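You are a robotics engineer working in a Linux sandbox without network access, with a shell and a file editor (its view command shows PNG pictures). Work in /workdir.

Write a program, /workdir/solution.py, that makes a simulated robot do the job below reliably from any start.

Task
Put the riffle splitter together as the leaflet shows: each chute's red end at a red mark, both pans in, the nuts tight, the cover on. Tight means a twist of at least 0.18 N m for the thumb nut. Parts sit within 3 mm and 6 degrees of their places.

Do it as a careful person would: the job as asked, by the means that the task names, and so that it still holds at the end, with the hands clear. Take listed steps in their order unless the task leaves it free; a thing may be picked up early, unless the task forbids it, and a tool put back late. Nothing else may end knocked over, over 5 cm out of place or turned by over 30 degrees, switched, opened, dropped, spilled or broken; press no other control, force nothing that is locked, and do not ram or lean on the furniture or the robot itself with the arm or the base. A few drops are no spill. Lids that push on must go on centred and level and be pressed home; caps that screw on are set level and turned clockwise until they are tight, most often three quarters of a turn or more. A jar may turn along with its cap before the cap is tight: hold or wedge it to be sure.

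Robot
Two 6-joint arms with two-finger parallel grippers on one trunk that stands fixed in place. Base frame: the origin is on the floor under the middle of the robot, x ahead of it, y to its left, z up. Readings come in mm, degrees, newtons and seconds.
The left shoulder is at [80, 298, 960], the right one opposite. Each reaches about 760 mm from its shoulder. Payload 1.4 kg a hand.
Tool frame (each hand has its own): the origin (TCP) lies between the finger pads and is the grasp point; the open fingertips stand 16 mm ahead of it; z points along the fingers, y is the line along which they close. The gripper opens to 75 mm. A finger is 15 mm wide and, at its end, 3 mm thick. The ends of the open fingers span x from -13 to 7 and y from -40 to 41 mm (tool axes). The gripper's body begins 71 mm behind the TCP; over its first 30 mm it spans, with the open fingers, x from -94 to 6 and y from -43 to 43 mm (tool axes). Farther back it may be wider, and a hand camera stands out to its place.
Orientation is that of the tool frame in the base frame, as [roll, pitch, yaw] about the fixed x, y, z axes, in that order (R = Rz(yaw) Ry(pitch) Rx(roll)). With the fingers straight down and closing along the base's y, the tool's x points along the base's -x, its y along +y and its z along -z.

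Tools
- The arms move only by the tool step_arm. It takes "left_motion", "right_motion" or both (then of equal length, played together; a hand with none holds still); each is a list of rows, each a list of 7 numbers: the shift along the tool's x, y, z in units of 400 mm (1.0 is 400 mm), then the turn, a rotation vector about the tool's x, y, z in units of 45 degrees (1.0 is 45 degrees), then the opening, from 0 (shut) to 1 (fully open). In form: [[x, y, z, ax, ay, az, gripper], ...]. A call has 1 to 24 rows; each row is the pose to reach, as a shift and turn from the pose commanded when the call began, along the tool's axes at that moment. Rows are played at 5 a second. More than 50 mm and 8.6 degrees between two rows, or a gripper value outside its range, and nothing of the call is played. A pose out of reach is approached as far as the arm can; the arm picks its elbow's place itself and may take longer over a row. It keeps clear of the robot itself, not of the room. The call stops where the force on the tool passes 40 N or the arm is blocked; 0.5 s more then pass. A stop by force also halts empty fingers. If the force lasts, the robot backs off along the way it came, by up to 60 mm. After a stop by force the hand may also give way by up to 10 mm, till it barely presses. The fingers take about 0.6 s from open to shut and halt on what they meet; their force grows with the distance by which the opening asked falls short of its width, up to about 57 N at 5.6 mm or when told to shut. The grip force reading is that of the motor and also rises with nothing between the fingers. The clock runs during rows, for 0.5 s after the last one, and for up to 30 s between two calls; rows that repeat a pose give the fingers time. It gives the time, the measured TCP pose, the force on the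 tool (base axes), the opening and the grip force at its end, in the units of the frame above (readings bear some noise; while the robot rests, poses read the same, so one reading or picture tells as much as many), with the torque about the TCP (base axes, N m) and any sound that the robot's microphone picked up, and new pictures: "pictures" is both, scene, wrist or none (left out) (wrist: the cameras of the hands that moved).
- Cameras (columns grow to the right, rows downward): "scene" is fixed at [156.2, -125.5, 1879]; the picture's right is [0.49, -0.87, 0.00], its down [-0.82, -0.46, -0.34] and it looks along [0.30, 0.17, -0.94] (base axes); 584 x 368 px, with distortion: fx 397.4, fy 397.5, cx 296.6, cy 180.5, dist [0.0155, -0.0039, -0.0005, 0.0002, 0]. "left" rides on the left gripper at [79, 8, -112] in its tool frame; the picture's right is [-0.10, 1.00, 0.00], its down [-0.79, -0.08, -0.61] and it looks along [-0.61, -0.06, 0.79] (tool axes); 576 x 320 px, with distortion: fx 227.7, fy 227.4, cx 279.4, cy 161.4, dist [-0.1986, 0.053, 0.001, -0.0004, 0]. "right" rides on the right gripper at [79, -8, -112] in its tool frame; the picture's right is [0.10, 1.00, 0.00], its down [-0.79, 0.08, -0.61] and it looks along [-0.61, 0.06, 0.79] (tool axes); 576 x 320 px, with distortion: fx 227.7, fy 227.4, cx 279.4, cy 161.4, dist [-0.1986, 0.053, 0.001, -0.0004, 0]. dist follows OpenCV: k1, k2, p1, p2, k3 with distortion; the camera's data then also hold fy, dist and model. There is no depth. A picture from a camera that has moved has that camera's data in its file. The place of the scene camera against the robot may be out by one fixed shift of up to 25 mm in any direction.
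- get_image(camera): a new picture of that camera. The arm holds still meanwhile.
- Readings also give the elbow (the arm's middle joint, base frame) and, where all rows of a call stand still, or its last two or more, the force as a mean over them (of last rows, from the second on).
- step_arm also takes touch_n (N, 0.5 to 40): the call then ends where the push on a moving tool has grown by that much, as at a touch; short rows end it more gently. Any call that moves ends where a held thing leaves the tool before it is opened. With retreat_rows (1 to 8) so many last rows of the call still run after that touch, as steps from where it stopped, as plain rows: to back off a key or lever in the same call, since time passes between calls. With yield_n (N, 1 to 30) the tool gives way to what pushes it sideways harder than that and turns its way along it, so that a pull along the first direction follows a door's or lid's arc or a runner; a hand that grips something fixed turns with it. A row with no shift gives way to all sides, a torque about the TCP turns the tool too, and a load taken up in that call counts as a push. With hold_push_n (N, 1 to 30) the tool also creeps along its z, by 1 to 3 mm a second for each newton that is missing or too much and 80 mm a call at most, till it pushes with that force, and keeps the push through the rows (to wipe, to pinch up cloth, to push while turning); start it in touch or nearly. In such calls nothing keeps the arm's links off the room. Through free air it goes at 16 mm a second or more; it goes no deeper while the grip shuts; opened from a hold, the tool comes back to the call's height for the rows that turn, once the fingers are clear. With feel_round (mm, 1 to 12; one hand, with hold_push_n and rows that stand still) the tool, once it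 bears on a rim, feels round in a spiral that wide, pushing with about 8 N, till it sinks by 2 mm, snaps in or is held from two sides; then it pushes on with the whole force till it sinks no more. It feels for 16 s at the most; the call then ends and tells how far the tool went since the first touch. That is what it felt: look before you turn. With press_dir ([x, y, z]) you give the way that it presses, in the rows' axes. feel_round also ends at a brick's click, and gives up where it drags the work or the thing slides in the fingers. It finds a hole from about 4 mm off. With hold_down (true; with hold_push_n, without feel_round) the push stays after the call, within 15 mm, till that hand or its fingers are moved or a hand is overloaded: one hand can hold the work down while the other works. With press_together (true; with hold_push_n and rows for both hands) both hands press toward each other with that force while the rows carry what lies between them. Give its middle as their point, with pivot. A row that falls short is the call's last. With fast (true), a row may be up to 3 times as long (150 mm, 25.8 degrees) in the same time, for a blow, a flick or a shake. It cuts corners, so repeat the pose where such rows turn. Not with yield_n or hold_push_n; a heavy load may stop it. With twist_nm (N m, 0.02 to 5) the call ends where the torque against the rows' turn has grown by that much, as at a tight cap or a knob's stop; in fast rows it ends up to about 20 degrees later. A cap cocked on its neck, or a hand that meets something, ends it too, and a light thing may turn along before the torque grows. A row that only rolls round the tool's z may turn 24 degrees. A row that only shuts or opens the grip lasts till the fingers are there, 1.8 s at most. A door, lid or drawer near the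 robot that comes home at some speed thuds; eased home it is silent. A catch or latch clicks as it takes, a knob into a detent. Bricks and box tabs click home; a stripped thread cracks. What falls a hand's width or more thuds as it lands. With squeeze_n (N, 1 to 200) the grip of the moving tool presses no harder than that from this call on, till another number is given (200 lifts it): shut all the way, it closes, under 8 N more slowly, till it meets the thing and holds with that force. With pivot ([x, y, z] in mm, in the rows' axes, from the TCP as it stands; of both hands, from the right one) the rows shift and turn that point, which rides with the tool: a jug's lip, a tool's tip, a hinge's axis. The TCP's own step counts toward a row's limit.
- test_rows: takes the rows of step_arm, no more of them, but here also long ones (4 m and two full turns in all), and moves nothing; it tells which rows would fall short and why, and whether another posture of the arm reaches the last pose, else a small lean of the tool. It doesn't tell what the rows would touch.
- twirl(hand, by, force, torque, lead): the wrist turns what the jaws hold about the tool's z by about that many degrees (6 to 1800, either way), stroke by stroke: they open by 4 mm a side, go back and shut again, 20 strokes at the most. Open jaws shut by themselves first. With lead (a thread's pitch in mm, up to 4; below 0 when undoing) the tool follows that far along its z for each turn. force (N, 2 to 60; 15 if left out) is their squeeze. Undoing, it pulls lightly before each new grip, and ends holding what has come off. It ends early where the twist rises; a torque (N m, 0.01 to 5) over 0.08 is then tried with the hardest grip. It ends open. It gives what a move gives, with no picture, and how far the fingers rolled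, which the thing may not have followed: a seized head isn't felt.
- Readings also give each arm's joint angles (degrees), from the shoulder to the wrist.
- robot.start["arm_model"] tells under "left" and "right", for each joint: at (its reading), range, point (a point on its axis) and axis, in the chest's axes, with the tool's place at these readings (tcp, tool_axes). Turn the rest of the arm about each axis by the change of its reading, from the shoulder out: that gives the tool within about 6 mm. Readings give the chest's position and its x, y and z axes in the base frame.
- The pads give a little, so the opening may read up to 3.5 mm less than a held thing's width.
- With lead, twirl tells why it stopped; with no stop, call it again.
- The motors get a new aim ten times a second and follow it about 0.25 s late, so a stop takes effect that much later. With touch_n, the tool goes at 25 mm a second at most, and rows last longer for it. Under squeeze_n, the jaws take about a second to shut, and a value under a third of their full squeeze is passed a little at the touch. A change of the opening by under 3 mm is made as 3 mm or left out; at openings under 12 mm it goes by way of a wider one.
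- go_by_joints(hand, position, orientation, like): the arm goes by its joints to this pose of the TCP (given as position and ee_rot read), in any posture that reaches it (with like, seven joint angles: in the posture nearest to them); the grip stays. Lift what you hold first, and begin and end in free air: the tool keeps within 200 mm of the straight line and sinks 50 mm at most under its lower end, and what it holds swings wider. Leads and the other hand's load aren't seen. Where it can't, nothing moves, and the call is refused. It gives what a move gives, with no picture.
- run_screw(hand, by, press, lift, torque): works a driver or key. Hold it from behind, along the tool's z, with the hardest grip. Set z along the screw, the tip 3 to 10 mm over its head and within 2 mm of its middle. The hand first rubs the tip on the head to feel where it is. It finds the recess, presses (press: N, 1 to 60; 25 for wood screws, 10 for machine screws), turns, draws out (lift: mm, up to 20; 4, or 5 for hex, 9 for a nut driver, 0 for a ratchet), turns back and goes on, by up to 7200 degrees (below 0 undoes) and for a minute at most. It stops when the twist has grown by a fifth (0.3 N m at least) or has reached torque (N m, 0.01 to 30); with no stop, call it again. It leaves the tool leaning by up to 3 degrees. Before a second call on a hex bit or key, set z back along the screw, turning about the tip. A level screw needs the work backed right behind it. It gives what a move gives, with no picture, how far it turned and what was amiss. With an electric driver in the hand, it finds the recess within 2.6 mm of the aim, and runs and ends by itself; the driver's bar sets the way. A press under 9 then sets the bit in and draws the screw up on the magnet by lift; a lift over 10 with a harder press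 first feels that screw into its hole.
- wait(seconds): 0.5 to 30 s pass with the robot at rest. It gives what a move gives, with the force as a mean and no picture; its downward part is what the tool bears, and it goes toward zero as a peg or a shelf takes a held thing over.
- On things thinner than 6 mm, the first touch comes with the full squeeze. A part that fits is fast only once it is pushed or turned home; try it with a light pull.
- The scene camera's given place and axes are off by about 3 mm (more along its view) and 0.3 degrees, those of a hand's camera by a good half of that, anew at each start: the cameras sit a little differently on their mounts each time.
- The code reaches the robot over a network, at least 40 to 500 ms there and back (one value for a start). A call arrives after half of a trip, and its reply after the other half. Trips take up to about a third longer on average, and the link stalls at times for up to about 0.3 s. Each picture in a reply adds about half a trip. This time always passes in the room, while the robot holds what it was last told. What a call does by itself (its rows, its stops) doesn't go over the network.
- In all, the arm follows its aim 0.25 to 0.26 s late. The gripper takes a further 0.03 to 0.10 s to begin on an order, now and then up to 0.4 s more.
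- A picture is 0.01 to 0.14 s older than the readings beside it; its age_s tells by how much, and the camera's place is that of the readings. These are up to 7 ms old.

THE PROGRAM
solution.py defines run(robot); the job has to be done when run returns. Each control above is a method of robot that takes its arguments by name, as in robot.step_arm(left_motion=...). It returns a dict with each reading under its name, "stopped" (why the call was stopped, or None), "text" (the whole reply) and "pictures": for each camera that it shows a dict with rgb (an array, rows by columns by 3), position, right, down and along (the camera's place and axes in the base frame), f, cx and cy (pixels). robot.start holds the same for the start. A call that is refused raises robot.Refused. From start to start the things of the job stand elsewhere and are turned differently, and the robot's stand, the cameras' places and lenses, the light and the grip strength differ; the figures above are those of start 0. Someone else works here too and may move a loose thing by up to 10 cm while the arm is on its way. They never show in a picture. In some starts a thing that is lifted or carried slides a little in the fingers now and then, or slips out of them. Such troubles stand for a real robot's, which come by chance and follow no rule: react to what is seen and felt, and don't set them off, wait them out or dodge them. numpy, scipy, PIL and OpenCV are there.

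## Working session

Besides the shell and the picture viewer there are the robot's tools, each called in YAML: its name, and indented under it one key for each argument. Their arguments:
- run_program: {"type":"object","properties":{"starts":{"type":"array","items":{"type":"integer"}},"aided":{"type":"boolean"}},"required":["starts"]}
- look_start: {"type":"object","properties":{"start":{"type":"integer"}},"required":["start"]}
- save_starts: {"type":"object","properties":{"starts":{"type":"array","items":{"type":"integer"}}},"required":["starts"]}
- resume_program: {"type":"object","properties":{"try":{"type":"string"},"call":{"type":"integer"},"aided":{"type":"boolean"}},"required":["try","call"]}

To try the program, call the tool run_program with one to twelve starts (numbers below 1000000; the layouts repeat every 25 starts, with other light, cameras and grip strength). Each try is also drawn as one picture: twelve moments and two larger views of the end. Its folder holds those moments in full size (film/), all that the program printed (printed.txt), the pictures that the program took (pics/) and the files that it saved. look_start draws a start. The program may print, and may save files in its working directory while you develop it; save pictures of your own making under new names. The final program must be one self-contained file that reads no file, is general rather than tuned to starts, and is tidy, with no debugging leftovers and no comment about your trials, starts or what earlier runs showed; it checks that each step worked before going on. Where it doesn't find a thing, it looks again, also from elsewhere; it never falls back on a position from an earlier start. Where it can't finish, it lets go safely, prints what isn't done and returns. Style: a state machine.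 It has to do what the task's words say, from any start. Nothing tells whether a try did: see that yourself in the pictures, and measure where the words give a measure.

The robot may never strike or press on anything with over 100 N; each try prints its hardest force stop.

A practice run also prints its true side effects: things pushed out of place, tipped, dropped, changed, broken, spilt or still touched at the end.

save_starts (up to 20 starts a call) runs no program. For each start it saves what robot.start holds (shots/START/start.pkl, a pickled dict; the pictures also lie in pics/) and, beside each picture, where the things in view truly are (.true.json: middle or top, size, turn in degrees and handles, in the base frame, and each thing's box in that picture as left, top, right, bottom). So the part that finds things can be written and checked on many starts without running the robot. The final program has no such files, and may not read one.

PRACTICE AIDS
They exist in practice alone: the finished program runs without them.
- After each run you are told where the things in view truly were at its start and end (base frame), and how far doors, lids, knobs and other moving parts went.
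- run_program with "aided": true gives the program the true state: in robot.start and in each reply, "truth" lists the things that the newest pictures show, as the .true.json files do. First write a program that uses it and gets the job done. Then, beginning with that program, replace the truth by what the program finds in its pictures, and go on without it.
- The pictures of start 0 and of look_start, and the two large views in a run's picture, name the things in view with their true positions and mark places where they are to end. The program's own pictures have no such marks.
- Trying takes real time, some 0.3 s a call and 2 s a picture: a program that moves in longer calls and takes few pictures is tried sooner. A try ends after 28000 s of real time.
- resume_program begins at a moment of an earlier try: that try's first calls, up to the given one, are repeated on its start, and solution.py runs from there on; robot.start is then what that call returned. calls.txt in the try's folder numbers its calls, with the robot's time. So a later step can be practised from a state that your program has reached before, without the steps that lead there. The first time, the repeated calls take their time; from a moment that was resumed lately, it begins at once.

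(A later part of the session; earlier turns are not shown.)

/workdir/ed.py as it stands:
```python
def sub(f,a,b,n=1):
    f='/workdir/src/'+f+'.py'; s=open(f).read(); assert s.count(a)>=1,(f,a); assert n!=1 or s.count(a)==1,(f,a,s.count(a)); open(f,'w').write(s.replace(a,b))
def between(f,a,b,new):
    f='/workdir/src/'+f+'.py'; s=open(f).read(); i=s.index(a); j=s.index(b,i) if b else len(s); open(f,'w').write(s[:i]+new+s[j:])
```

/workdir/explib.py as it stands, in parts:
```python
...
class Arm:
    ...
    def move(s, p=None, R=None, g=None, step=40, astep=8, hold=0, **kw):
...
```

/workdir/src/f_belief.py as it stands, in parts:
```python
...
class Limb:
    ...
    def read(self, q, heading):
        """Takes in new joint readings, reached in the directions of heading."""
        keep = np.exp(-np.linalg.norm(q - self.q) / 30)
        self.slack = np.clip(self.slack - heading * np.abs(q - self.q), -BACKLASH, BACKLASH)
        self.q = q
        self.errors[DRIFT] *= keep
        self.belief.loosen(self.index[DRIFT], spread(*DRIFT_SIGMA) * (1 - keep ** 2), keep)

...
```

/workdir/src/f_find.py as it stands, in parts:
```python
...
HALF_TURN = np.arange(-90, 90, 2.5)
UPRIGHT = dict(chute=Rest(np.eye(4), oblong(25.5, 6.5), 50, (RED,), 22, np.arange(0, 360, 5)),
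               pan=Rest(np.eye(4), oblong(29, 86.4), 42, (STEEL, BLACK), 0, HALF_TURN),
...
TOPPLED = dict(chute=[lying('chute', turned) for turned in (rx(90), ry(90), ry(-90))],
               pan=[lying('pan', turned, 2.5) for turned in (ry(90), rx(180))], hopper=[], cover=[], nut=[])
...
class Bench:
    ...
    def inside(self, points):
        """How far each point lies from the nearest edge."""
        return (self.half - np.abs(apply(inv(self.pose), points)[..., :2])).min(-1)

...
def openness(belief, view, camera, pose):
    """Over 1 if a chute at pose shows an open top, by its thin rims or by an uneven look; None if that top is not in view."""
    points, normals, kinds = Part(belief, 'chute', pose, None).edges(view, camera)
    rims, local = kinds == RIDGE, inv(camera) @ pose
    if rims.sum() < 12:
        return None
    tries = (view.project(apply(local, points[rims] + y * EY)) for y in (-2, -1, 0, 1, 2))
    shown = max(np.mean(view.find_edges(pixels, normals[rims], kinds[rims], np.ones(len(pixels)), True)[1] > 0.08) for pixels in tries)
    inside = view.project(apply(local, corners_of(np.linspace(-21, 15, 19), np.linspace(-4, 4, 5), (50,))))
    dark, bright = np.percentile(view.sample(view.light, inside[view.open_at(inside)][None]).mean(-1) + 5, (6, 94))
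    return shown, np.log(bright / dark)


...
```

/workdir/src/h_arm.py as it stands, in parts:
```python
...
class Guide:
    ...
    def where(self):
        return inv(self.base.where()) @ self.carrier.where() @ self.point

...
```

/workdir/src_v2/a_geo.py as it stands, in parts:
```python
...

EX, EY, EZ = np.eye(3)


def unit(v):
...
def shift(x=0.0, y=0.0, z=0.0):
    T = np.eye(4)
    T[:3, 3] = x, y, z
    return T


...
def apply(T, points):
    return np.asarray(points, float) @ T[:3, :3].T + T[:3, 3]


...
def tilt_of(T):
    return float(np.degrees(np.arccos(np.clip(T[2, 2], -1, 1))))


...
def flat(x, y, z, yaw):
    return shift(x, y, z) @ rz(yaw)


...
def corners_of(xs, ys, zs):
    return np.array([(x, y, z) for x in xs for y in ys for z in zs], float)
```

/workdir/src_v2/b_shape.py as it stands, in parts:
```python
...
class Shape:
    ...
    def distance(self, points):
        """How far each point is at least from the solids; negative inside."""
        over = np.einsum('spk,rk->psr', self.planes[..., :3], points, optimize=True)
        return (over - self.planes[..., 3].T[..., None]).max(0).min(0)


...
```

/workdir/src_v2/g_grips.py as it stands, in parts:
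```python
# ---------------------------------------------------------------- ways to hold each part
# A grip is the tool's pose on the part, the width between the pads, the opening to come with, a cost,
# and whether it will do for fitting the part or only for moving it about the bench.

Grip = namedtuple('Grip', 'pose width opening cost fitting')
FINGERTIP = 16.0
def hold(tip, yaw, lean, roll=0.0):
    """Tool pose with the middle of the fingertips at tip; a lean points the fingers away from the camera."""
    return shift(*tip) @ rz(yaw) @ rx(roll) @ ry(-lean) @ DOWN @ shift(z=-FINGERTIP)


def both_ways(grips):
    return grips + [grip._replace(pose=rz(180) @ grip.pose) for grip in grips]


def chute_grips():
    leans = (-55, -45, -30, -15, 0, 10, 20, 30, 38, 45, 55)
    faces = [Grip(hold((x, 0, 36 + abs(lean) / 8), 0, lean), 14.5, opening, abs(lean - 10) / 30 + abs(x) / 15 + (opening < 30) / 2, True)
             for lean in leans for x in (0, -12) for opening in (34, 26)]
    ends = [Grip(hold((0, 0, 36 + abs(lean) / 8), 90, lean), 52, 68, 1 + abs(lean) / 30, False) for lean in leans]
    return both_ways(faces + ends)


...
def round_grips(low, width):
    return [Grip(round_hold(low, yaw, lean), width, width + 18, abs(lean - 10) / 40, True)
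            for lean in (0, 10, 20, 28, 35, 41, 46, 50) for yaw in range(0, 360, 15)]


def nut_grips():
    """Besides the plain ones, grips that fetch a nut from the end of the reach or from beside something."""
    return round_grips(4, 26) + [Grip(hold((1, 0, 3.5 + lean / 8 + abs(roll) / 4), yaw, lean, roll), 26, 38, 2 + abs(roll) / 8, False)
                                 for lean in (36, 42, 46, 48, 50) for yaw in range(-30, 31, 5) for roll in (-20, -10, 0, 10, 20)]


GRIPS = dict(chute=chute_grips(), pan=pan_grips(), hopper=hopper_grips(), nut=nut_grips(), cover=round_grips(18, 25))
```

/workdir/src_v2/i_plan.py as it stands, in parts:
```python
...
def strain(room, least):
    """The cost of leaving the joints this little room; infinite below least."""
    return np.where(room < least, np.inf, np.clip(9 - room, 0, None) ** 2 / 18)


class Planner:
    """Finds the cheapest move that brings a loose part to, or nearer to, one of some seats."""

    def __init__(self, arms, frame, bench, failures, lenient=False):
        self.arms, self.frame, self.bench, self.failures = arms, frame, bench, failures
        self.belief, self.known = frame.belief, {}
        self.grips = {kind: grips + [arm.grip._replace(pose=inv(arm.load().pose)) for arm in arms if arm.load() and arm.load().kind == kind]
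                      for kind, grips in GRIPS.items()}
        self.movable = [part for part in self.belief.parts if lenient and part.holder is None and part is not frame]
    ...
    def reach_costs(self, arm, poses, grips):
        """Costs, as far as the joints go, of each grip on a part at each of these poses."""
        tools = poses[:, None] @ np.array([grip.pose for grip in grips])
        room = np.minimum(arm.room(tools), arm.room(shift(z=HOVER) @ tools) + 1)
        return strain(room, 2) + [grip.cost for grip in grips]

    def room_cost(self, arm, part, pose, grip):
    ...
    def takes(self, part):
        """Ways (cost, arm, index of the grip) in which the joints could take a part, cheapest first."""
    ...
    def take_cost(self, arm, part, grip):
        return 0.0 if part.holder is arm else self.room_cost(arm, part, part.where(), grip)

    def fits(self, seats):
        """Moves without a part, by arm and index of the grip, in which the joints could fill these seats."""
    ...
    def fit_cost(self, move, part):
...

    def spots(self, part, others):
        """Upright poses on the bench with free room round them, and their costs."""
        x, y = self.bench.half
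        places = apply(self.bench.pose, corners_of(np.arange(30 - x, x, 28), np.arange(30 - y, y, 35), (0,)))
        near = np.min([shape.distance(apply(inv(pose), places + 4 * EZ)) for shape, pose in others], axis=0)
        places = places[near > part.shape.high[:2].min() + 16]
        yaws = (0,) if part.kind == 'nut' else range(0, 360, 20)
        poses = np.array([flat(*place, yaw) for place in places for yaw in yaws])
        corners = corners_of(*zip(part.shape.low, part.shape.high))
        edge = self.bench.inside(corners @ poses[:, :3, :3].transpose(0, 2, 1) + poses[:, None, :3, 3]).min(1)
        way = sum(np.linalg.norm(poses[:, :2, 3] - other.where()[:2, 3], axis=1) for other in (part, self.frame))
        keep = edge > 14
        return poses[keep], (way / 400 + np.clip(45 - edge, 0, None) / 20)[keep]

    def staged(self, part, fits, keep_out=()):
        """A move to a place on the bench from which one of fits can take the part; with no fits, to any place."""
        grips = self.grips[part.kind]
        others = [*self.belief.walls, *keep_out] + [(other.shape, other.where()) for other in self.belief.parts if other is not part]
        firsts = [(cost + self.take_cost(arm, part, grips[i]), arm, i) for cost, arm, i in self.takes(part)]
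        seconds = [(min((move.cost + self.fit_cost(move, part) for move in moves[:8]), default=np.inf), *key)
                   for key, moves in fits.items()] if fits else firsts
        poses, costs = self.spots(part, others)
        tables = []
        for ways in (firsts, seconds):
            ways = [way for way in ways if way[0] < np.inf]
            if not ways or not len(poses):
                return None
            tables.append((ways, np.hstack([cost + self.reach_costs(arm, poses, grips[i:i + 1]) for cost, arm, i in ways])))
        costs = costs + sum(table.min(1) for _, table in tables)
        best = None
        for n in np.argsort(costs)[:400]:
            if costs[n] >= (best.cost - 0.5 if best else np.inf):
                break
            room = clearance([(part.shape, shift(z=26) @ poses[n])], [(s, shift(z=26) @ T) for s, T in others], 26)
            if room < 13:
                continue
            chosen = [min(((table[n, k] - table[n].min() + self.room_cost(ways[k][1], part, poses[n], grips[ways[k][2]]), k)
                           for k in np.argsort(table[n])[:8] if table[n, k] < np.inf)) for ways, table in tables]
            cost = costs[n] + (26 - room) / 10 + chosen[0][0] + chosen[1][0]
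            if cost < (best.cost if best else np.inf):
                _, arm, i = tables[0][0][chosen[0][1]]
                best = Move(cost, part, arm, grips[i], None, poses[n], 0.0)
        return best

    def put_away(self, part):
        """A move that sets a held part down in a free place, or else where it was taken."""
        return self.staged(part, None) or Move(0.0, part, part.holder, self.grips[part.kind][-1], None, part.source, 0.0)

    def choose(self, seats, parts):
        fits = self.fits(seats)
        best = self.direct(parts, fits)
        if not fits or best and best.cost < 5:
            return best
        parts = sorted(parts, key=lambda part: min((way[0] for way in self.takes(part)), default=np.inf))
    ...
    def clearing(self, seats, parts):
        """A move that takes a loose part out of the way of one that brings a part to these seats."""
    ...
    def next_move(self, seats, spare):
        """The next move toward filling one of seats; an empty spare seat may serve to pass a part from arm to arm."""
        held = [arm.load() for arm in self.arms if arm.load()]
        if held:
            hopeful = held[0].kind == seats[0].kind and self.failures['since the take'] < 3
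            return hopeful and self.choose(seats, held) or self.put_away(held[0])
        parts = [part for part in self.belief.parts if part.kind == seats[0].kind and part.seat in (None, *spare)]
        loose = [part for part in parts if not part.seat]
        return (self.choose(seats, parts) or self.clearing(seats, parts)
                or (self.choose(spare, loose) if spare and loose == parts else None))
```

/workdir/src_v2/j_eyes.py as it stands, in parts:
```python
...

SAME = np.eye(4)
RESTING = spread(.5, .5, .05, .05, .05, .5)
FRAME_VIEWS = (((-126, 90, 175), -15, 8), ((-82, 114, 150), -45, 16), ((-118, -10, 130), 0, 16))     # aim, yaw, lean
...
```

```bash
cd /workdir; python - <<'EOF'
exec(open('/workdir/ed.py').read())
sub('f_find',"    return shown, np.log(bright / dark)","    return shown / 0.8 + np.log(bright / dark) / 1.2")
# ---- grips
sub('g_grips','''# A grip is the tool's pose on the part, the width between the pads, the opening to come with, a cost,
# and whether it will do for fitting the part or only for moving it about the bench.

Grip = namedtuple('Grip', 'pose width opening cost fitting')''','''# A grip is the tool's pose on the part, the width between the pads, the opening to come with, a cost, whether it will
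# do for fitting the part or only for moving it about the bench, and by how much the fingers push it aside as they close.

Grip = namedtuple('Grip', 'pose width opening cost fitting aside', defaults=[0.0])''')
sub('g_grips','''    return both_ways(faces + ends)
''','''    on_end = [Grip(shift(z=25) @ ry(way) @ hold((0, 0, 10 + lean / 8), 0, lean), 14.5, 34, 1 + lean / 40, False)
              for way in (90, -90) for lean in (0, 15, 30, 42)]
    on_side = [Grip(shift(z=25) @ rx(90) @ hold((0, 0, lean / 8 - 4), yaw, lean), 51.5, 68, 1 + lean / 40, False)
               for yaw in range(0, 360, 90) for lean in (0, 15, 30, 42)]
    return both_ways(faces + ends + on_end + on_side)
''')
between('g_grips',"def nut_grips","\n\nGRIPS",'''def nut_grips():
    """Besides the plain ones, grips that fetch a nut from the end of the reach or from beside something."""
    return round_grips(4, 26) + [
        Grip(hold((lean / 10, 0, 4 + lean / 8 + abs(roll) / 14), yaw, lean, roll) @ shift(y=aside), 26, 35 + 2 * abs(aside),
             1.5 + (roll / 8) ** 2 + abs(aside) / 10, False, aside)
        for lean in (30, 38, 43, 47, 50) for yaw in range(-24, 25, 6) for roll in (-14, -7, 0, 7, 14) for aside in (-7, 0, 7)]
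''')
# ---- planner
sub('i_plan','''        return strain(room, 2) + [grip.cost for grip in grips]
''','''        return strain(room * from_above(tools), 2) + [grip.cost for grip in grips]
''')
sub('i_plan','''class Planner:''','''def from_above(tools):
    return (tools[..., 2, 2] < -0.55) & (np.abs(tools[..., 2, 1]) < 0.4)


class Planner:''')
between('i_plan',"    def spots(self","        poses, costs = self.spots",'''    def spots(self, part, others, rest):
        """Poses on the bench, turned like rest but for the yaw, with free room round them; and their costs."""
        x, y = self.bench.half
        places = apply(self.bench.pose, corners_of(np.arange(30 - x, x, 28), np.arange(30 - y, y, 35), (0,)))
        near = np.min([shape.distance(apply(inv(pose), places + 4 * EZ)) for shape, pose in others], axis=0)
        places = places[near > part.shape.high[:2].min() + 16]
        yaws = (0,) if part.kind == 'nut' else range(0, 360, 20)
        poses = np.array([flat(*place, yaw) @ rest for place in places for yaw in yaws])
        corners = corners_of(*zip(part.shape.low, part.shape.high))
        edge = self.bench.inside(corners @ poses[:, :3, :3].transpose(0, 2, 1) + poses[:, None, :3, 3]).min(1)
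        way = sum(np.linalg.norm(poses[:, :2, 3] - other.where()[:2, 3], axis=1) for other in (part, self.frame))
        keep = edge > 14
        return poses[keep], (way / 400 + np.clip(45 - edge, 0, None) / 20)[keep]

    def staged(self, part, fits, keep_out=(), rest=SAME):
        """A move to a place on the bench from which one of fits can take the part; with no fits, from which it can be set upright."""
        grips = self.grips[part.kind]
        others = [*self.belief.walls, *keep_out] + [(other.shape, other.where()) for other in self.belief.parts if other is not part]
        firsts = [(cost + self.take_cost(arm, part, grips[i]), arm, i) for cost, arm, i in self.takes(part)]
        if fits:
            seconds = [(min((move.cost + self.fit_cost(move, part) for move in moves[:8]), default=np.inf), *key)
                       for key, moves in fits.items()]
        else:
            seconds = firsts if rest is SAME else [(0.0, arm, i) for arm in self.arms for i, grip in enumerate(grips)
                                                   if from_above(grip.pose) and from_above(rest @ grip.pose)]
''')
sub('i_plan',"poses, costs = self.spots(part, others)","poses, costs = self.spots(part, others, rest)")
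sub('i_plan','''        return self.staged(part, None) or Move(0.0, part, part.holder, self.grips[part.kind][-1], None, part.source, 0.0)
''','''        return self.staged(part, None) or Move(0.0, part, part.holder, self.grips[part.kind][-1], None, part.source, 0.0)

    def toward_upright(self, part):
        """A move that stands a toppled part up anywhere, or else lays it where that can be done."""
        rest = max((rest.pose for rest in TOPPLED[part.kind]), key=lambda pose: pose[2, :3] @ part.where()[2, :3])
        return self.staged(part, None) or self.staged(part, None, rest=rest)
''')
sub('i_plan','''        return (self.choose(seats, parts) or self.clearing(seats, parts)
''','''        toppled = (self.toward_upright(part) for part in loose if tilt_of(part.where()) > 45 and TOPPLED[part.kind])
        return (self.choose(seats, parts) or next(filter(None, toppled), None) or self.clearing(seats, parts)
''')
sub('j_eyes',"SAME = np.eye(4)\n","")
sub('a_geo',"EX, EY, EZ = np.eye(3)\n","EX, EY, EZ = np.eye(3)\nSAME = np.eye(4)\n")
EOF
sed -i 's/np\.eye(4)/SAME/g' src/f_find.py src/h_arm.py src/c_parts.py; grep -n "SAME" src/f_find.py src/h_arm.py src/c_parts.py | cut -c1-140
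```

```text
src/f_find.py:36:UPRIGHT = dict(chute=Rest(SAME, oblong(25.5, 6.5), 50, (RED,), 22, np.arange(0, 360, 5)),
src/f_find.py:37:               pan=Rest(SAME, oblong(29, 86.4), 42, (STEEL, BLACK), 0, HALF_TURN),
src/f_find.py:38:               hopper=Rest(SAME, oblong(45, 93), 46, (STEEL, BLACK), 45, np.arange(0, 360, 2.5)),
src/f_find.py:39:               cover=Rest(SAME, oblong(47, 95), 9.5, (STEEL, BLACK), 0, HALF_TURN),
src/f_find.py:40:               nut=Rest(SAME, circle(13), 14, (BLACK,), 0, [0]))
src/f_find.py:95:        self.pose, self.half = SAME, np.zeros(2)
src/h_arm.py:289:        return gap(inv(goal) @ self.where(), SAME)
src/h_arm.py:297:        return gap(pose, SAME) / self.tolerance, rates / self.tolerance[:, None]
src/c_parts.py:57:    for T in (SAME, FLIP):
```

```bash
cd /workdir; for s in 100 101 102 106 107 108 110 114 123 124; do echo "## $s"; grep -E "MOVE pan|seat (far|near) pan|pushed|== PUSH|front|rest|TROUBLE" runs/021_start$s/log.txt | awk '/MOVE chute/{exit} {print}' | sed -E 's/^\[([0-9]+) [0-9]+s [0-9]+r\]/\1/; s/ +/ /g; s/\[ /[/g; s/ \]/]/g' | awk '$1<130' | grep -E "MOVE|seat far" | cut -c1-100 | head -5; done
```

```text
## 100
16 MOVE pan [556. 306. 0.] left to far pan cost 3.9 lean 22 along 78.0
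38 seat far pan [1.3 77. 6.9 4. -0.1 -0.] 72 0.76
38 seat far pan [1.3 77. 6.9 4. -0.1 -0.] 72 0.76
49 seat far pan [-0.2 -1.5 0. 0.1 -0.1 0.] 10 0.6
49 seat far pan [-0.2 -1.5 0. 0.1 -0.1 0.] 10 0.6
## 101
28 MOVE pan [601. 236. 0.] left to far pan cost 4.5 lean 22 along 78.0
30 MOVE pan [615. 292. 0.] left to far pan cost 4.8 lean 30 along 78.0
73 seat far pan [-0.9 73.3 9.4 6. 1. -0.7] 46 0.52
73 seat far pan [-0.9 73.3 9.4 6. 1. -0.7] 46 0.52
85 seat far pan [0.8 1.8 -0.3 0.5 0. -0.7] 24 0.88
## 102
17 MOVE pan [554. 261. 0.] left to far pan cost 3.1 lean 22 along 78.0
32 seat far pan [1.5 76.4 8.2 4.9 -0.5 -0.] 78 0.81
32 seat far pan [1.5 76.4 8.2 4.9 -0.5 -0.] 78 0.81
43 seat far pan [0.2 0.1 1.7 -0.1 -0.4 0.3] 18 0.83
43 seat far pan [0.2 0.1 1.7 -0.1 -0.4 0.3] 18 0.83
## 106
17 MOVE pan [559. 244. 0.] left to far pan cost 5.2 lean 30 along 78.0
67 seat far pan [0.7 76.5 8.1 5.3 0.6 -1.1] 51 0.61
67 seat far pan [0.7 76.5 8.1 5.3 0.6 -1.1] 51 0.61
80 seat far pan [-0. -2.1 0.6 0.4 -0.1 -0.6] 20 1.0
80 seat far pan [-0. -2.1 0.6 0.4 -0.1 -0.6] 20 1.0
## 107
17 MOVE pan [578. 257. 0.] left to far pan cost 5.8 lean 30 along 78.0
35 seat far pan [1.3 76.2 7.6 4.7 -0.3 -0.4] 64 0.56
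35 seat far pan [1.3 76.2 7.6 4.7 -0.3 -0.4] 64 0.56
49 seat far pan [1.8 0.8 0.9 0.2 0.1 -0.4] 32 1.0
49 seat far pan [1.8 0.8 0.9 0.2 0.1 -0.4] 32 1.0
## 108
16 MOVE pan [655. 351. 0.] left to near pan cost 1.3 lean 38 along 0.0
64 MOVE pan [448. -12. 9.] right to far pan cost 8.6 lean 30 along 78.0
88 MOVE pan [578. -80. 62.] right to far pan cost 3.4 lean 30 along 78.0
105 seat far pan [0.2 -75.8 7.5 -3.7 -0.1 -0.2] 58 0.41
105 seat far pan [0.2 -75.8 7.5 -3.7 -0.1 -0.2] 58 0.41
## 110
17 MOVE pan [582. 254. 0.] left to far pan cost 5.1 lean 22 along 78.0
25 MOVE pan [579. 255. 32.] left to [574. 244.] cost 7.0 lean 19 along 0.0
31 MOVE pan [575. 244. 0.] left to far pan cost 4.8 lean 22 along 78.0
48 seat far pan [1.5 74.7 7.2 4.2 -0.8 -0.1] 77 0.57
48 seat far pan [1.5 74.7 7.2 4.2 -0.8 -0.1] 77 0.57
## 114
28 MOVE pan [573. 345. 0.] left to far pan cost 4.4 lean 22 along 78.0
51 seat far pan [1.4 75.9 8.2 5.2 0.3 -0.7] 64 0.56
51 seat far pan [1.4 75.9 8.2 5.2 0.3 -0.7] 64 0.56
63 seat far pan [0.1 -0.6 0.7 0.3 -0.5 -1.] 30 0.97
63 seat far pan [0.1 -0.6 0.7 0.3 -0.5 -1.] 30 0.97
## 123
29 MOVE pan [580. 271. -0.] left to far pan cost 5.6 lean 30 along 78.0
67 seat far pan [-1.6 77.2 9.5 5.5 0.7 -0.8] 38 0.84
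67 seat far pan [-1.6 77.2 9.5 5.5 0.7 -0.8] 38 0.84
81 seat far pan [0.8 1.9 5.4 3.2 -0.1 0.] 32 1.0
82 seat far pan [0.9 3. 6.2 2.9 0.4 0.] 40 0.98
## 124
16 MOVE pan [630. 315. 0.] left to near pan cost 0.9 lean 30 along 0.0
77 MOVE pan [479. 7. 8.] right to far pan cost 7.3 lean 30 along 78.0
```

```bash
cd /workdir; ls; wc -l src/*.py; cat src/k_hands.py
```

```text
__pycache__
ba0.py
bundle.py
cmp.py
dev.py
devinit.py
devlog.py
ed.py
explib.py
f1.py
f2.py
f3.py
f4.py
k0.py
k1.py
k2.py
lg.sh
mock.py
multi.py
obs.py
old_hands.py
pics
replay.py
rp.py
runs
shots
show.py
sol_full.py
solution.py
src
src_v1
src_v2
start0
t1.py
t10.py
t11.py
t12.py
t13.py
t14.py
t15.py
t16.py
t17.py
t18.py
t19.py
t2.py
t20.py
t21.py
t22.py
t23.py
t24.py
t25.py
t26.py
t27.py
t28.py
t29.py
t3.py
t30.py
t31.py
t32.py
t33.py
t34.py
t35.py
t36.py
t37.py
t38.py
t39.py
t39b.py
t4.py
t40.py
t41.py
t42.py
t43.py
t44.py
t45.py
t46.py
t47.py
t48.py
t49.py
t5.py
t6.py
t7.py
t8.py
t9.py
tmp
topmap.py
tp.py
vis0.py
zoom.py
   115 src/a_geo.py
   154 src/b_shape.py
   152 src/c_parts.py
    54 src/d_kin.py
   100 src/e_view.py
   276 src/f_belief.py
   189 src/f_find.py
    62 src/g_grips.py
   341 src/h_arm.py
   255 src/i_plan.py
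   181 src/j_eyes.py
   279 src/k_hands.py
    93 src/l_nuts.py
   215 src/m_job.py
  2466 total


# ---------------------------------------------------------------- handling the parts

SLOP = dict(chute=(.3, 1.5, .3), pan=(2, 1.5, 1), hopper=(3, 1.5, 1), nut=(.5, 3, .5), cover=(1, 2, 1.5))   # degrees in the fingers
SWEEPS = ((3.5, 6), (4.5, 8), (3, 5), (5, 9), (4, 7), (6, 9))           # how far to rub, slowly one way and fast the other
UNLIMITED = 200                                                       # the squeeze that stands for the full one


class Hands(Eyes):
    """Takes parts, sets them down and fits them, watching each through the hand's camera."""

    def confirm(self, arm, part):
        """Makes sure that a part is still where it was seen."""
        self.belief.loosen(part.index, RESTING * 9)
        self.review(arm, self.look(arm))
        if part.holder is self.frame and part.match < 0.2 < part.shown / 80:
            self.lose(part, arm)
        if part not in self.belief.parts:
            raise Trouble('the %s is not where it was' % part.kind)

    def look_at_load(self, arm, watcher=None, slide=1.0):
        """Looks at a held part, which may have slid between the pads."""
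        load = arm.load()
        if not arm.gripping():
            raise Trouble('the %s has slipped' % load.kind)
        self.belief.loosen(load.index, about(inv(load.pose), spread(slide, .05, slide, *SLOP[load.kind])))
        view = self.look(watcher or arm)
        if not watcher:
            self.refit(load, view, arm, about(inv(load.pose), spread(4, .05, 4, .5, 7, .5)))
        note('  held', gap(SAME, arm.grip.pose @ load.pose).round(1), load.shown, load.match)  # DEV

    def take(self, part, arm, grip):
        guide, seen = Guide(arm, arm, SAME, part, (2, 1.2, 1.5, 1.5, 2.5, 1.5)), part.where()

        def above(height):
            return inv(part.where()) @ shift(z=height) @ part.where() @ grip.pose

        self.use(arm)
        arm.travel(guide.tool(above(HOVER)), grip.opening, look=True)
        self.confirm(arm, part)
        if np.abs(gap(seen, part.where())).max() > 14:
            raise Trouble('the %s has been moved' % part.kind)
        guide.settle(above(HOVER), (14, 14, 18, 9, 9, 9), 2)
        guide.steer(above(20))
        guide.settle(above(20), (5, 3, 5, 4, 5, 4), 2)
        guide.steer(grip.pose, look=True)
        self.look(arm)
        guide.settle(grip.pose, (2.5, 2.5, 2.5, 2.5, 4, 2.5), 3)
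        miss = guide.miss(grip.pose)
        arm.grip = grip
        arm.fingers(0, squeeze_n=UNLIMITED)
        note('  take', miss.round(1), 'width', arm.width, part.shown, part.match)  # DEV
        if not arm.gripping():
            arm.fingers(grip.opening)
            raise Trouble('the fingers missed the %s' % part.kind)
        tool = grip.pose @ nudge(SAME, -miss * (1, 0, 1, 0, 1, 0))
        part.source, part.seat = part.where(), None
        part.put(arm, arm.where() @ inv(tool), about(tool, spread(1.2, .15, 1.2, *SLOP[part.kind])))
        arm.rise(HOVER, look=True)
        self.look_at_load(arm, slide=0.5)

    def let_go(self, arm, opening, holder, pose, doubt):
        """Opens the fingers and lifts them off; the part is expected at pose on its new holder."""
        part = arm.load()
        arm.fingers(opening)
        part.put(holder, holder.where() @ pose if holder else pose, doubt)
        if holder:
            self.unchecked.append(part)
        arm.rise(HOVER, look=True)

    def set_down(self, move):
        arm, place = move.arm, shift(*move.goal[:3, 3])
        guide = Guide(arm, move.part, inv(move.goal) @ place, Part(self.belief, None, place, None), (2, 2, 1, 1, 1, 2))
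        arm.travel(guide.tool(shift(z=HOVER)), look=True)
        self.look_at_load(arm, slide=2)
        guide.steer(shift(z=9))
        guide.settle(shift(z=6), (4, 4, 4, 2.5, 2.5, 4), 2)
        guide.steer(shift(z=-2.5), free=False)
        note('  down', guide.miss(SAME).round(1))  # DEV
        rest = place @ flat(*guide.where()[:2, 3], 0, yaw_of(guide.where())) @ inv(guide.point)
        self.let_go(arm, move.grip.opening, None, rest, about(guide.point, ON_BENCH))
        self.confirm(arm, move.part)

    def guide_load(self, move, point, tolerance):
        """A guide for that point of the load which is to end at point on the frame."""
        return Guide(move.arm, move.part, inv(move.goal) @ shift(*point), self.frame, tolerance)

    def bring(self, guide, goal):
        """Carries the load to goal over the frame, and looks at both."""
        guide.arm.travel(guide.tool(goal), look=True)
        self.look_at_load(guide.arm, slide=2)
        if self.frame.match < 0.25 < self.frame.shown / 160:
            self.belief.loosen(self.frame.index, spread(15, 15, 0, 0, 0, 4))
            guide.arm.fixed = False
            raise Trouble('the frame is not where it was')

    def fit_chute(self, move):
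        """Dips the chute's near corner into the slot, then levels it, and lets it drop the last bit."""
        slot = move.goal[1, 3]
        guide = self.guide_load(move, (-CHUTE_END, slot, SLOT_FLOOR), (1.3, .4, 1.8, 1, 2, .7))
        gate = -1.5 * np.sign(slot) * (abs(slot) > 4 * SLOT_PITCH)          # a tower stands close by each end slot

        def at(x, y, z, pitch=10):
            return shift(x - CHUTE_END, slot + y, z) @ ry(-pitch)

        self.bring(guide, at(3, gate, 128))
        for _, sweep in SWEEPS:
            if guide.height() > SHELF_TOP - 6:
                guide.settle(at(3, gate, 120), (5, 1.4 if gate else 2.4, 10, 3, 4, 2.5), 4)
                guide.steer(at(3, gate, 99), free=False)
                guide.rub(lambda x, y: at(3, gate + y, SHELF_TOP - 3), (0, sweep), SHELF_TOP - 6, 1)
            if guide.height() < SHELF_TOP - 6:
                guide.settle(at(3, 0, 97), (2.2, .7, 3.5, 1.5, 3, 1), 3)
                guide.steer(at(3, 0, 83), free=False)
                guide.rub(lambda x, y: at(3 + x, y, RAIL_TOP - 3), (3, sweep), RAIL_TOP - 4, 1)
                note('  dip', guide.miss(at(3, 0, 82)).round(1))  # DEV
            if guide.height() < RAIL_TOP - 3:
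                guide.steer(at(-3, 0, 82, 8), free=False)
                guide.steer(at(-2, 0, 76, 0), free=False)
                note('  level', guide.miss(at(-2, 0, 76, 0)).round(1))  # DEV
                if apply(guide.where(), 2 * CHUTE_END * EX)[2] < RAIL_TOP - 5.5:
                    return self.let_go(move.arm, move.grip.width + 9, self.frame, move.goal, spread(1, 1, 3, 2, 2, 1))
            move.arm.glide(guide.tool(at(3, gate, max(guide.height() + 9, 102))), look=True)
            self.look_at_load(move.arm)
        raise Trouble('the chute does not go into its slot')

    def fit_pan(self, move):
        """Sets the pan's front end into the bay first, then lowers the end that is held and centres the whole."""
        end, side = grip_end(move.goal, move.grip), np.sign(move.goal[0, 3])
        front = move.goal[:3, 3] - end * PAN_END * EY
        guide, back = self.guide_load(move, front, (.7, 1, 1.5, .8, 1.5, .6)), max(move.along, 9)
        whole = Guide(move.arm, move.part, SAME, self.frame, (.5, 1, 1.5, .8, 1.5, .7))

        def at(x, y, z, slope):
            return shift(*front) @ shift(side * x, end * y, z) @ rx(end * slope)

        self.bring(guide, at(10, back, 30, 8))
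        for x in (1, 0, 2.5, -1, 1, 3):
            guide.steer(at(x + 1, back, 16, 8), look=True)
            self.look_at_load(move.arm, slide=0.3)
            guide.settle(at(x, back, 13, 8), (1.5, 3, 3.5, 2, 2.5, 1.2), 4)
            guide.steer(at(x, back, 0, 8), free=False, look=True)
            self.look_at_load(move.arm, slide=0.3)
            note('  front', guide.miss(at(0, back, 0, 8)).round(1))  # DEV
            if guide.height() < RIM_TOP - 3:
                break
        else:
            raise Trouble('the pan does not go into its bay')
        if not move.along:
            guide.steer(at(0, -2, 1.5, 4.5), free=False)
        rest = at(0, move.along, 0, pan_slope(move.along)) @ inv(guide.point)
        for _ in range(4):
            whole.steer(shift(z=3) @ rest, free=False, look=True)
            self.look_at_load(move.arm, slide=0.3)
            whole.settle(shift(z=2.5) @ rest, (1, 3, 2.5, 1.5, 4, 1), 4)
            whole.steer(rest, free=False)
            note('  rest', whole.miss(rest).round(1))  # DEV
            if abs(whole.miss(rest)[0]) < 1.5 and abs(whole.miss(rest)[5]) < 1.5:
                break
        sideways = (whole.where()[:3, 3] - rest[:3, 3]) * (1, 1, 0)
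        self.let_go(move.arm, move.grip.width + RELEASE, self.frame, shift(*sideways) @ rest, spread(2, 2, 2, 1.5, 2, 1))

    def push_pan(self, pan, goal, end, push):
        """Pushes a pan along its bay with the fingertips until it drops in."""
        arm = push.arm
        guide = Guide(arm, arm, push.tip, self.frame, (.8, .8, 1.5, 3, 3, 3))

        def at(back, up=0):
            return push.place @ shift(0, end * back, up)

        self.use(arm)
        arm.travel(guide.tool(at(end * pan.pose[1, 3] + 12, HOVER)), PUSH_OPENING, look=True)
        self.look(arm)
        guide.steer(at(end * pan.pose[1, 3] + 12, 15))
        guide.settle(at(end * pan.pose[1, 3] + 8), (2, 5, 3, 5, 5, 5), 3)
        self.unchecked.append(pan)
        for along in (40, 10, 0, -1.5, -3, -5):
            if along < end * pan.pose[1, 3] - 1.5:
                arm.glide(guide.tool(at(along)), 3, free=False, look=True)
                reached = min(end * (guide.where()[1, 3] - push.place[1, 3]), end * pan.pose[1, 3])
                front = goal[:3, 3] - end * PAN_END * EY
                pose = shift(*front) @ shift(y=end * max(reached, -2)) @ rx(end * pan_slope(reached)) @ shift(*-front) @ goal
                pan.put(self.frame, self.frame.where() @ pose, spread(2, 2.5, 1.5, 1, 1, 1.2))
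                self.look(arm)
                note('  pushed', along, round(reached, 1), gap(goal, pan.pose).round(1), pan.shown, pan.match)  # DEV
        arm.glide(guide.tool(at(14, 4)))
        arm.rise(HOVER, look=True)

    def thread(self, guide, at, sweep):
        """Lowers a hole of the load over a stud, along at(z, x, y); says whether it is on."""
        guide.steer(at(STUD_TOP + 8), look=True)
        self.look_at_load(guide.arm, slide=0.3)
        guide.settle(at(STUD_TOP + 4), 2 * guide.tolerance, 4)
        guide.steer(at(STUD_TOP - 6), free=False)
        guide.rub(lambda x, y: at(STUD_TOP - 2, x, y), sweep, STUD_TOP - 6)
        guide.steer(at(STUD_TOP - 11), free=False, look=True)
        self.look_at_load(guide.arm, slide=0.3)
        note('  on stud', guide.miss(at(STUD_TOP)).round(1))  # DEV
        return self.on_stud(guide)

    @staticmethod
    def on_stud(guide):
        x, y, z = guide.where()[:3, 3]
        return z < STUD_TOP - 4.3 and np.hypot(x, abs(y) - STUD_Y) < 6

    def fit_hopper(self, move):
        """Threads the near ear onto its stud, then swings the far ear onto the other while the free hand watches."""
        arm, end = move.arm, grip_end(move.goal, move.grip)
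        watcher = next(other for other in self.arms if other is not arm)
        near, far = (self.guide_load(move, (0, k * STUD_Y, SHELF_TOP), tolerance)
                     for k, tolerance in ((end, (.45, .45, 1.5, .6, .8, .6)), (-end, (.6, 1.5, 1.5, .6, .8, .3))))

        def at(z, x=0, y=0, slope=4.5, yaw=0):
            return shift(x, end * STUD_Y + y, z) @ rz(yaw) @ rx(-end * slope)

        def beyond(slope, x=0, y=0):
            return at(119, 0, y, slope, np.degrees(end * x / (2 * STUD_Y))) @ shift(y=-2 * end * STUD_Y)

        self.bring(near, at(150))
        self.look_at(watcher, apply(self.frame.where(), (0, -end * STUD_Y, STUD_TOP)), 40 * end, 24, 70)
        for slow, fast in 2 * SWEEPS:
            if not (self.on_stud(near) or self.thread(near, at, (slow, fast))):
                continue
            for _ in range(3):
                self.look_at_load(arm, watcher, 0.1)
                note('  far ear', far.miss(beyond(4)).round(1))  # DEV
                if np.all(np.abs(far.miss(beyond(4))[[0, 2, 4]]) < (2.5, 6, 2.5)):
                    break
                far.steer(beyond(4), free=False)
            far.steer(beyond(1), free=False)
            far.rub(lambda y, x: beyond(2, x, y), (slow, 1.6 * fast), STUD_TOP - 7)
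            far.steer(beyond(0), free=False)
            self.look_at_load(arm, watcher, 0.1)
            note('  far in', far.miss(beyond(0)).round(1), near.height())  # DEV
            if self.on_stud(far) and self.on_stud(near):
                break
        else:
            raise Trouble('the hopper does not go onto the studs')
        near.steer(at(SHELF_TOP - 2, slope=0), free=False)
        self.let_go(arm, move.grip.width + RELEASE, self.frame, move.goal, spread(1, 1, 3, 1, 2, .5))
        self.look(watcher)

    def fit_nut(self, move):
        """Lowers the nut over its stud until it rests on the thread."""
        guide = self.guide_load(move, move.goal[:3, 3], (.45, .45, 1.5, 1.2, 1.2, 4))

        def at(z, x=0, y=0):
            return shift(x, move.goal[1, 3] + y, z)

        self.bring(guide, at(160))
        if not any(self.thread(guide, at, sweep) for sweep in 2 * SWEEPS):
            raise Trouble('the nut does not go onto its stud')
        self.let_go(move.arm, move.grip.width + RELEASE, self.frame, move.goal, spread(1, 1, 3, 2, 2, .1))

    def fit_cover(self, move):
        """Dips one corner of the cover's plug into the hopper, slides it into the hopper's corner, and levels it."""
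        arm, whole = move.arm, self.guide_load(move, move.goal[:3, 3], (.5, .5, 1.5, .5, .8, .4))
        self.bring(whole, shift(z=COVER_SEAT + HOVER))
        for (i, j), sweep in zip(2 * ((1, 1), (-1, -1), (1, -1), (-1, 1)), SWEEPS):
            corner = self.guide_load(move, (i * PLUG[0], j * PLUG[1], COVER_SEAT), (1.2, 1.2, 1.5, .6, 1, .4))

            def at(out, z, slant):
                return shift(i * (PLUG[0] + out), j * (PLUG[1] + out), COVER_SEAT + z) @ ry(5 * i * slant) @ rx(-2.5 * j * slant)

            corner.steer(at(-5, 17, 1), look=True)
            self.look_at_load(arm, slide=0.3)
            corner.settle(at(-5, 13, 1), (2.5, 2.5, 3, 1.2, 2, .7), 3)
            corner.steer(at(-5, 1, 1), free=False)
            corner.steer(at(7, 1, 1), free=False)
            corner.steer(at(5, -3, 0), free=False)
            note('  corner', corner.miss(at(0, 0, 0)).round(1), whole.height())  # DEV
            whole.rub(lambda x, y: shift(x, y, COVER_SEAT), sweep, COVER_SEAT + 1)
            whole.steer(shift(z=COVER_SEAT - 4), free=False, look=True)
            self.look_at_load(arm, slide=0.3)
            note('  cover', whole.miss(shift(z=COVER_SEAT)).round(1))  # DEV
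            if whole.height() < COVER_SEAT + 2.5:
                break
        self.let_go(arm, move.grip.width + RELEASE, self.frame, move.goal, spread(2, 2, 3, 1, 2, 1))
```

```bash
cd /workdir; cat src/m_job.py
```

```text
# ---------------------------------------------------------------- the job as a state machine

State = Enum('State', 'SURVEY SEARCH CHOOSE TAKE SET_DOWN FIT PUSH CHECK TIGHTEN INSPECT RECOVER FINISH')
MOST_TROUBLES = 30


class Job(Hands):
    """Each state is a method that does one step and returns the next state."""

    def __init__(self, robot):
        super().__init__(robot)
        self.steps, self.move, self.short_pan, self.inspected = [], None, None, True
        self.tight, self.failures, self.troubles = set(), Counter(), []

    def run(self):
        state = State.SURVEY
        while state:
            note('==', state.name)  # DEV
            dump_job(self, state)  # DEV
            try:
                state = getattr(self, 'do_' + state.name.lower())()
            except (Trouble, self.robot.Refused) as trouble:
                note('TROUBLE', trouble)  # DEV
                self.troubles.append(str(trouble))
                state = State.RECOVER if len(self.troubles) < MOST_TROUBLES else State.FINISH

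    # -- the state of the work

    def occupant(self, seat):
        return next((part for part in self.belief.parts if part.seat is seat), None)

    def open_seats(self):
        """The empty seats of the first step that is not complete."""
        return next(filter(None, ([seat for seat in step if not self.occupant(seat)] for step in self.steps)), [])

    def slack_nuts(self):
        return [nut for nut in self.parts('nut') if nut.seat and nut not in self.tight]

    def places(self, kind, part=None):
        """The poses in the seats of a kind that hold no other part, each with its seat."""
        return [(seat, pose) for step in self.steps for seat in step if seat.kind == kind and self.occupant(seat) in (None, part)
                for pose in seat.poses]

    def nearest(self, part):
        """The seat that a part on the frame is nearest to, its pose there, and the way from that to the part."""
        return min(((seat, pose, gap(pose, part.pose)) for seat, pose in self.places(part.kind, part)),
                   key=lambda option: np.linalg.norm(option[2]))

    def in_place(self, part):
        seat, _, offset = self.nearest(part)
        note('  seat', seat.name, offset.round(1), part.shown, part.match)  # DEV
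        if part.kind == 'nut':
            return np.abs(offset[:2]).max() < 3 and offset[2] < 3.5
        return np.all(np.abs(offset) < (2.8 if self.failures[part] else 2.4, 3, 2.5, 4, 5, 4))

    def short(self, part):
        """Whether this is a pan that lies in line with its bay but not yet in it."""
        offset = np.abs(self.nearest(part)[2])
        return part.kind == 'pan' and offset[0] < 7 and offset[1] > 2 and offset[2] > 2 and offset[3:].max() < 10

    def last_arm(self):
        return min(self.arms, key=lambda arm: (arm.picture is None, arm.parked))

    def planner(self):
        return Planner(self.arms, self.frame, self.bench, self.failures)

    # -- the states

    def do_survey(self):
        self.survey()
        self.steps = self.steps or leaflet_steps(self.label_votes > 0)
        return State.SEARCH if self.missing() else State.CHOOSE

    def do_search(self):
        """Looks for missing parts: where one was lost, and then all over the bench."""
        self.wary(True)
        while self.lost:
            arm, kind, pose = self.lost.pop()
            self.retrieve(arm, kind, pose, [pose for _, pose in self.places(kind)])
        for arm in sorted(self.arms, key=lambda arm: (arm.sign > 0) != bool({'chute', 'pan'} & set(self.missing()))):
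            self.sweep(arm, SIDE_VIEWS[::-1], toppled=True)
        self.wary(False)
        note('missing', self.missing())  # DEV
        return State.CHOOSE

    def do_choose(self):
        seats, self.move = self.open_seats(), None
        if not any(arm.load() for arm in self.arms):
            if self.unchecked:
                return State.CHECK
            if self.slack_nuts():
                return State.TIGHTEN
            if not self.inspected and (not seats or seats[0].kind == 'hopper'):
                return State.INSPECT
        if not seats:
            return State.FINISH
        spare = self.steps[1] if seats[0] in self.steps[0] else []
        self.move = move = self.planner().next_move(seats, spare)
        if not move:
            self.troubles.append('no way to fill the seat of the %s' % seats[0].name)
            self.failures['plans'] += 1
            self.unchecked = [part for part in self.belief.parts if part.holder is self.frame and not part.seat]
            return State.SEARCH if self.failures['plans'] < 4 else State.FINISH
        note('MOVE', move.part.kind, move.part.where()[:3, 3].round(), move.arm.side, 'to', move.seat.name if move.seat else move.goal[:2, 3].round(), 'cost', round(move.cost, 1), 'lean', round(np.degrees(np.arcsin(-move.grip.pose[2, 0]))), 'along', move.along)  # DEV
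        return State.TAKE if not move.arm.load() else State.FIT if move.seat else State.SET_DOWN

    def do_take(self):
        self.failures['since the take'] = 0
        self.take(self.move.part, self.move.arm, self.move.grip)
        return State.FIT if self.move.seat else State.SET_DOWN

    def do_set_down(self):
        self.set_down(self.move)
        return State.CHOOSE

    def do_fit(self):
        getattr(self, 'fit_' + self.move.part.kind)(self.move)
        self.inspected = False
        return State.CHECK

    def do_check(self):
        """Looks, if need be from more sides, whether a part on the frame has come to rest in a seat."""
        part, arm = self.unchecked.pop(), self.last_arm()
        part.seat = None
        self.look(arm)
        for yaw, lean in SECOND_LOOKS:
            if part.match > 0.3 and part.shown >= 8 and (self.in_place(part) or self.short(part)):
                break
            self.use(arm)
            self.belief.loosen(part.index, spread(1, 1, 2, 1, 1, 1))
            aim = part.where()[:3, 3] + (0, 0.6 * arm.sign * part.shape.high[1], part.shape.high[2])
            self.refit(part, self.look_at(arm, aim, yaw, lean, 60), arm, spread(3, 3, 9, 5, 7, 3))
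        if part.match < 0.2:
            self.lose(part, arm)
        elif self.in_place(part):
            part.seat = self.nearest(part)[0]
            return State.CHOOSE
        elif self.short(part) and self.failures['push', part] < 4:
            self.short_pan = part
            return State.PUSH
        self.failures[part] += 1
        raise Trouble('the %s is not in its seat' % part.kind)

    def do_push(self):
        pan = self.short_pan
        self.failures['push', pan] += 1
        goal, end = self.nearest(pan)[1], int(np.sign(pan.pose[1, 3]))
        push = self.planner().pushes(pan, goal, end, abs(pan.pose[1, 3]))
        if not push:
            raise Trouble('there is no room to push the pan')
        note('push', push.arm.side, push.cost, push.place[:3, 3])  # DEV
        self.push_pan(pan, goal, end, push)
        return State.CHECK

    def do_tighten(self):
        nut = self.slack_nuts()[0]
        try:
            Wrench(self, nut).tighten()
        except Trouble:
            self.unchecked.append(nut)
            raise
        self.tight.add(nut)
        return State.CHOOSE

    def do_inspect(self):
        """Looks once more at the parts that lie loose in their seats: before the hopper hides the chutes, and at the end."""
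        self.inspected, arm = True, self.last_arm()
        kinds = ('pan', 'chute' if self.open_seats() else 'cover')
        parts = [part for part in self.belief.parts if part.seat and part.kind in kinds]
        for part in parts:
            self.belief.loosen(part.index, spread(.5, .5, 1, .5, .5, .5))
        self.use(arm)
        self.look_at_frame(arm, *FRAME_VIEWS[1])
        self.look(arm)
        self.unchecked += [part for part in parts if part.shown >= 20 and (part.match < 0.15 or not self.in_place(part))]
        return State.CHOOSE

    def do_recover(self):
        """Gets the hands clear after a trouble, and notes what has been dropped and what has failed."""
        move, self.move = self.move, None
        if move:
            self.failures.update([move.part, move.seat and move.seat.name, 'since the take'])
            self.failures[move.part, move.arm, id(move.arm.grip if move.arm.load() else move.grip)] += 2
            if self.failures[move.part] > 3 and move.part.holder is None and move.part in self.belief.parts:
                self.lose(move.part, move.arm)
        for arm in self.arms:
            if arm.load():
                arm.fingers(0)
                if not arm.gripping():
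                    self.lose(arm.load(), arm)
            elif arm.opening < 1 < arm.width:
                arm.fingers(arm.width + RELEASE)
            if not arm.parked and clearance(arm.pieces(arm.where(), arm.width), arm.obstacles(), 12) < 12:
                arm.rise(HOVER)
        if not all(arm.fixed for arm in self.arms) or not self.steps:
            return State.SURVEY
        self.wary(False)
        return State.SEARCH if self.missing() and not any(arm.load() for arm in self.arms) else State.CHOOSE

    def do_finish(self):
        """Puts down what is held, takes the hands clear and tells what is not done."""
        for arm in 3 * self.arms:
            with suppress(Trouble, self.robot.Refused):
                if arm.load() and arm.gripping():
                    self.set_down(self.planner().put_away(arm.load()))
                arm.park()
        undone = ['the %s is not in place' % seat.name for step in self.steps or leaflet_steps(True) for seat in step if not self.occupant(seat)]
        undone += ['the %s is not tight' % nut.seat.name for nut in self.slack_nuts()]
        print('Not done: %s. Last trouble: %s.' % ('; '.join(undone), self.troubles[-1]) if undone else 'The splitter is assembled.')


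def run(robot):
    Job(robot).run()
```

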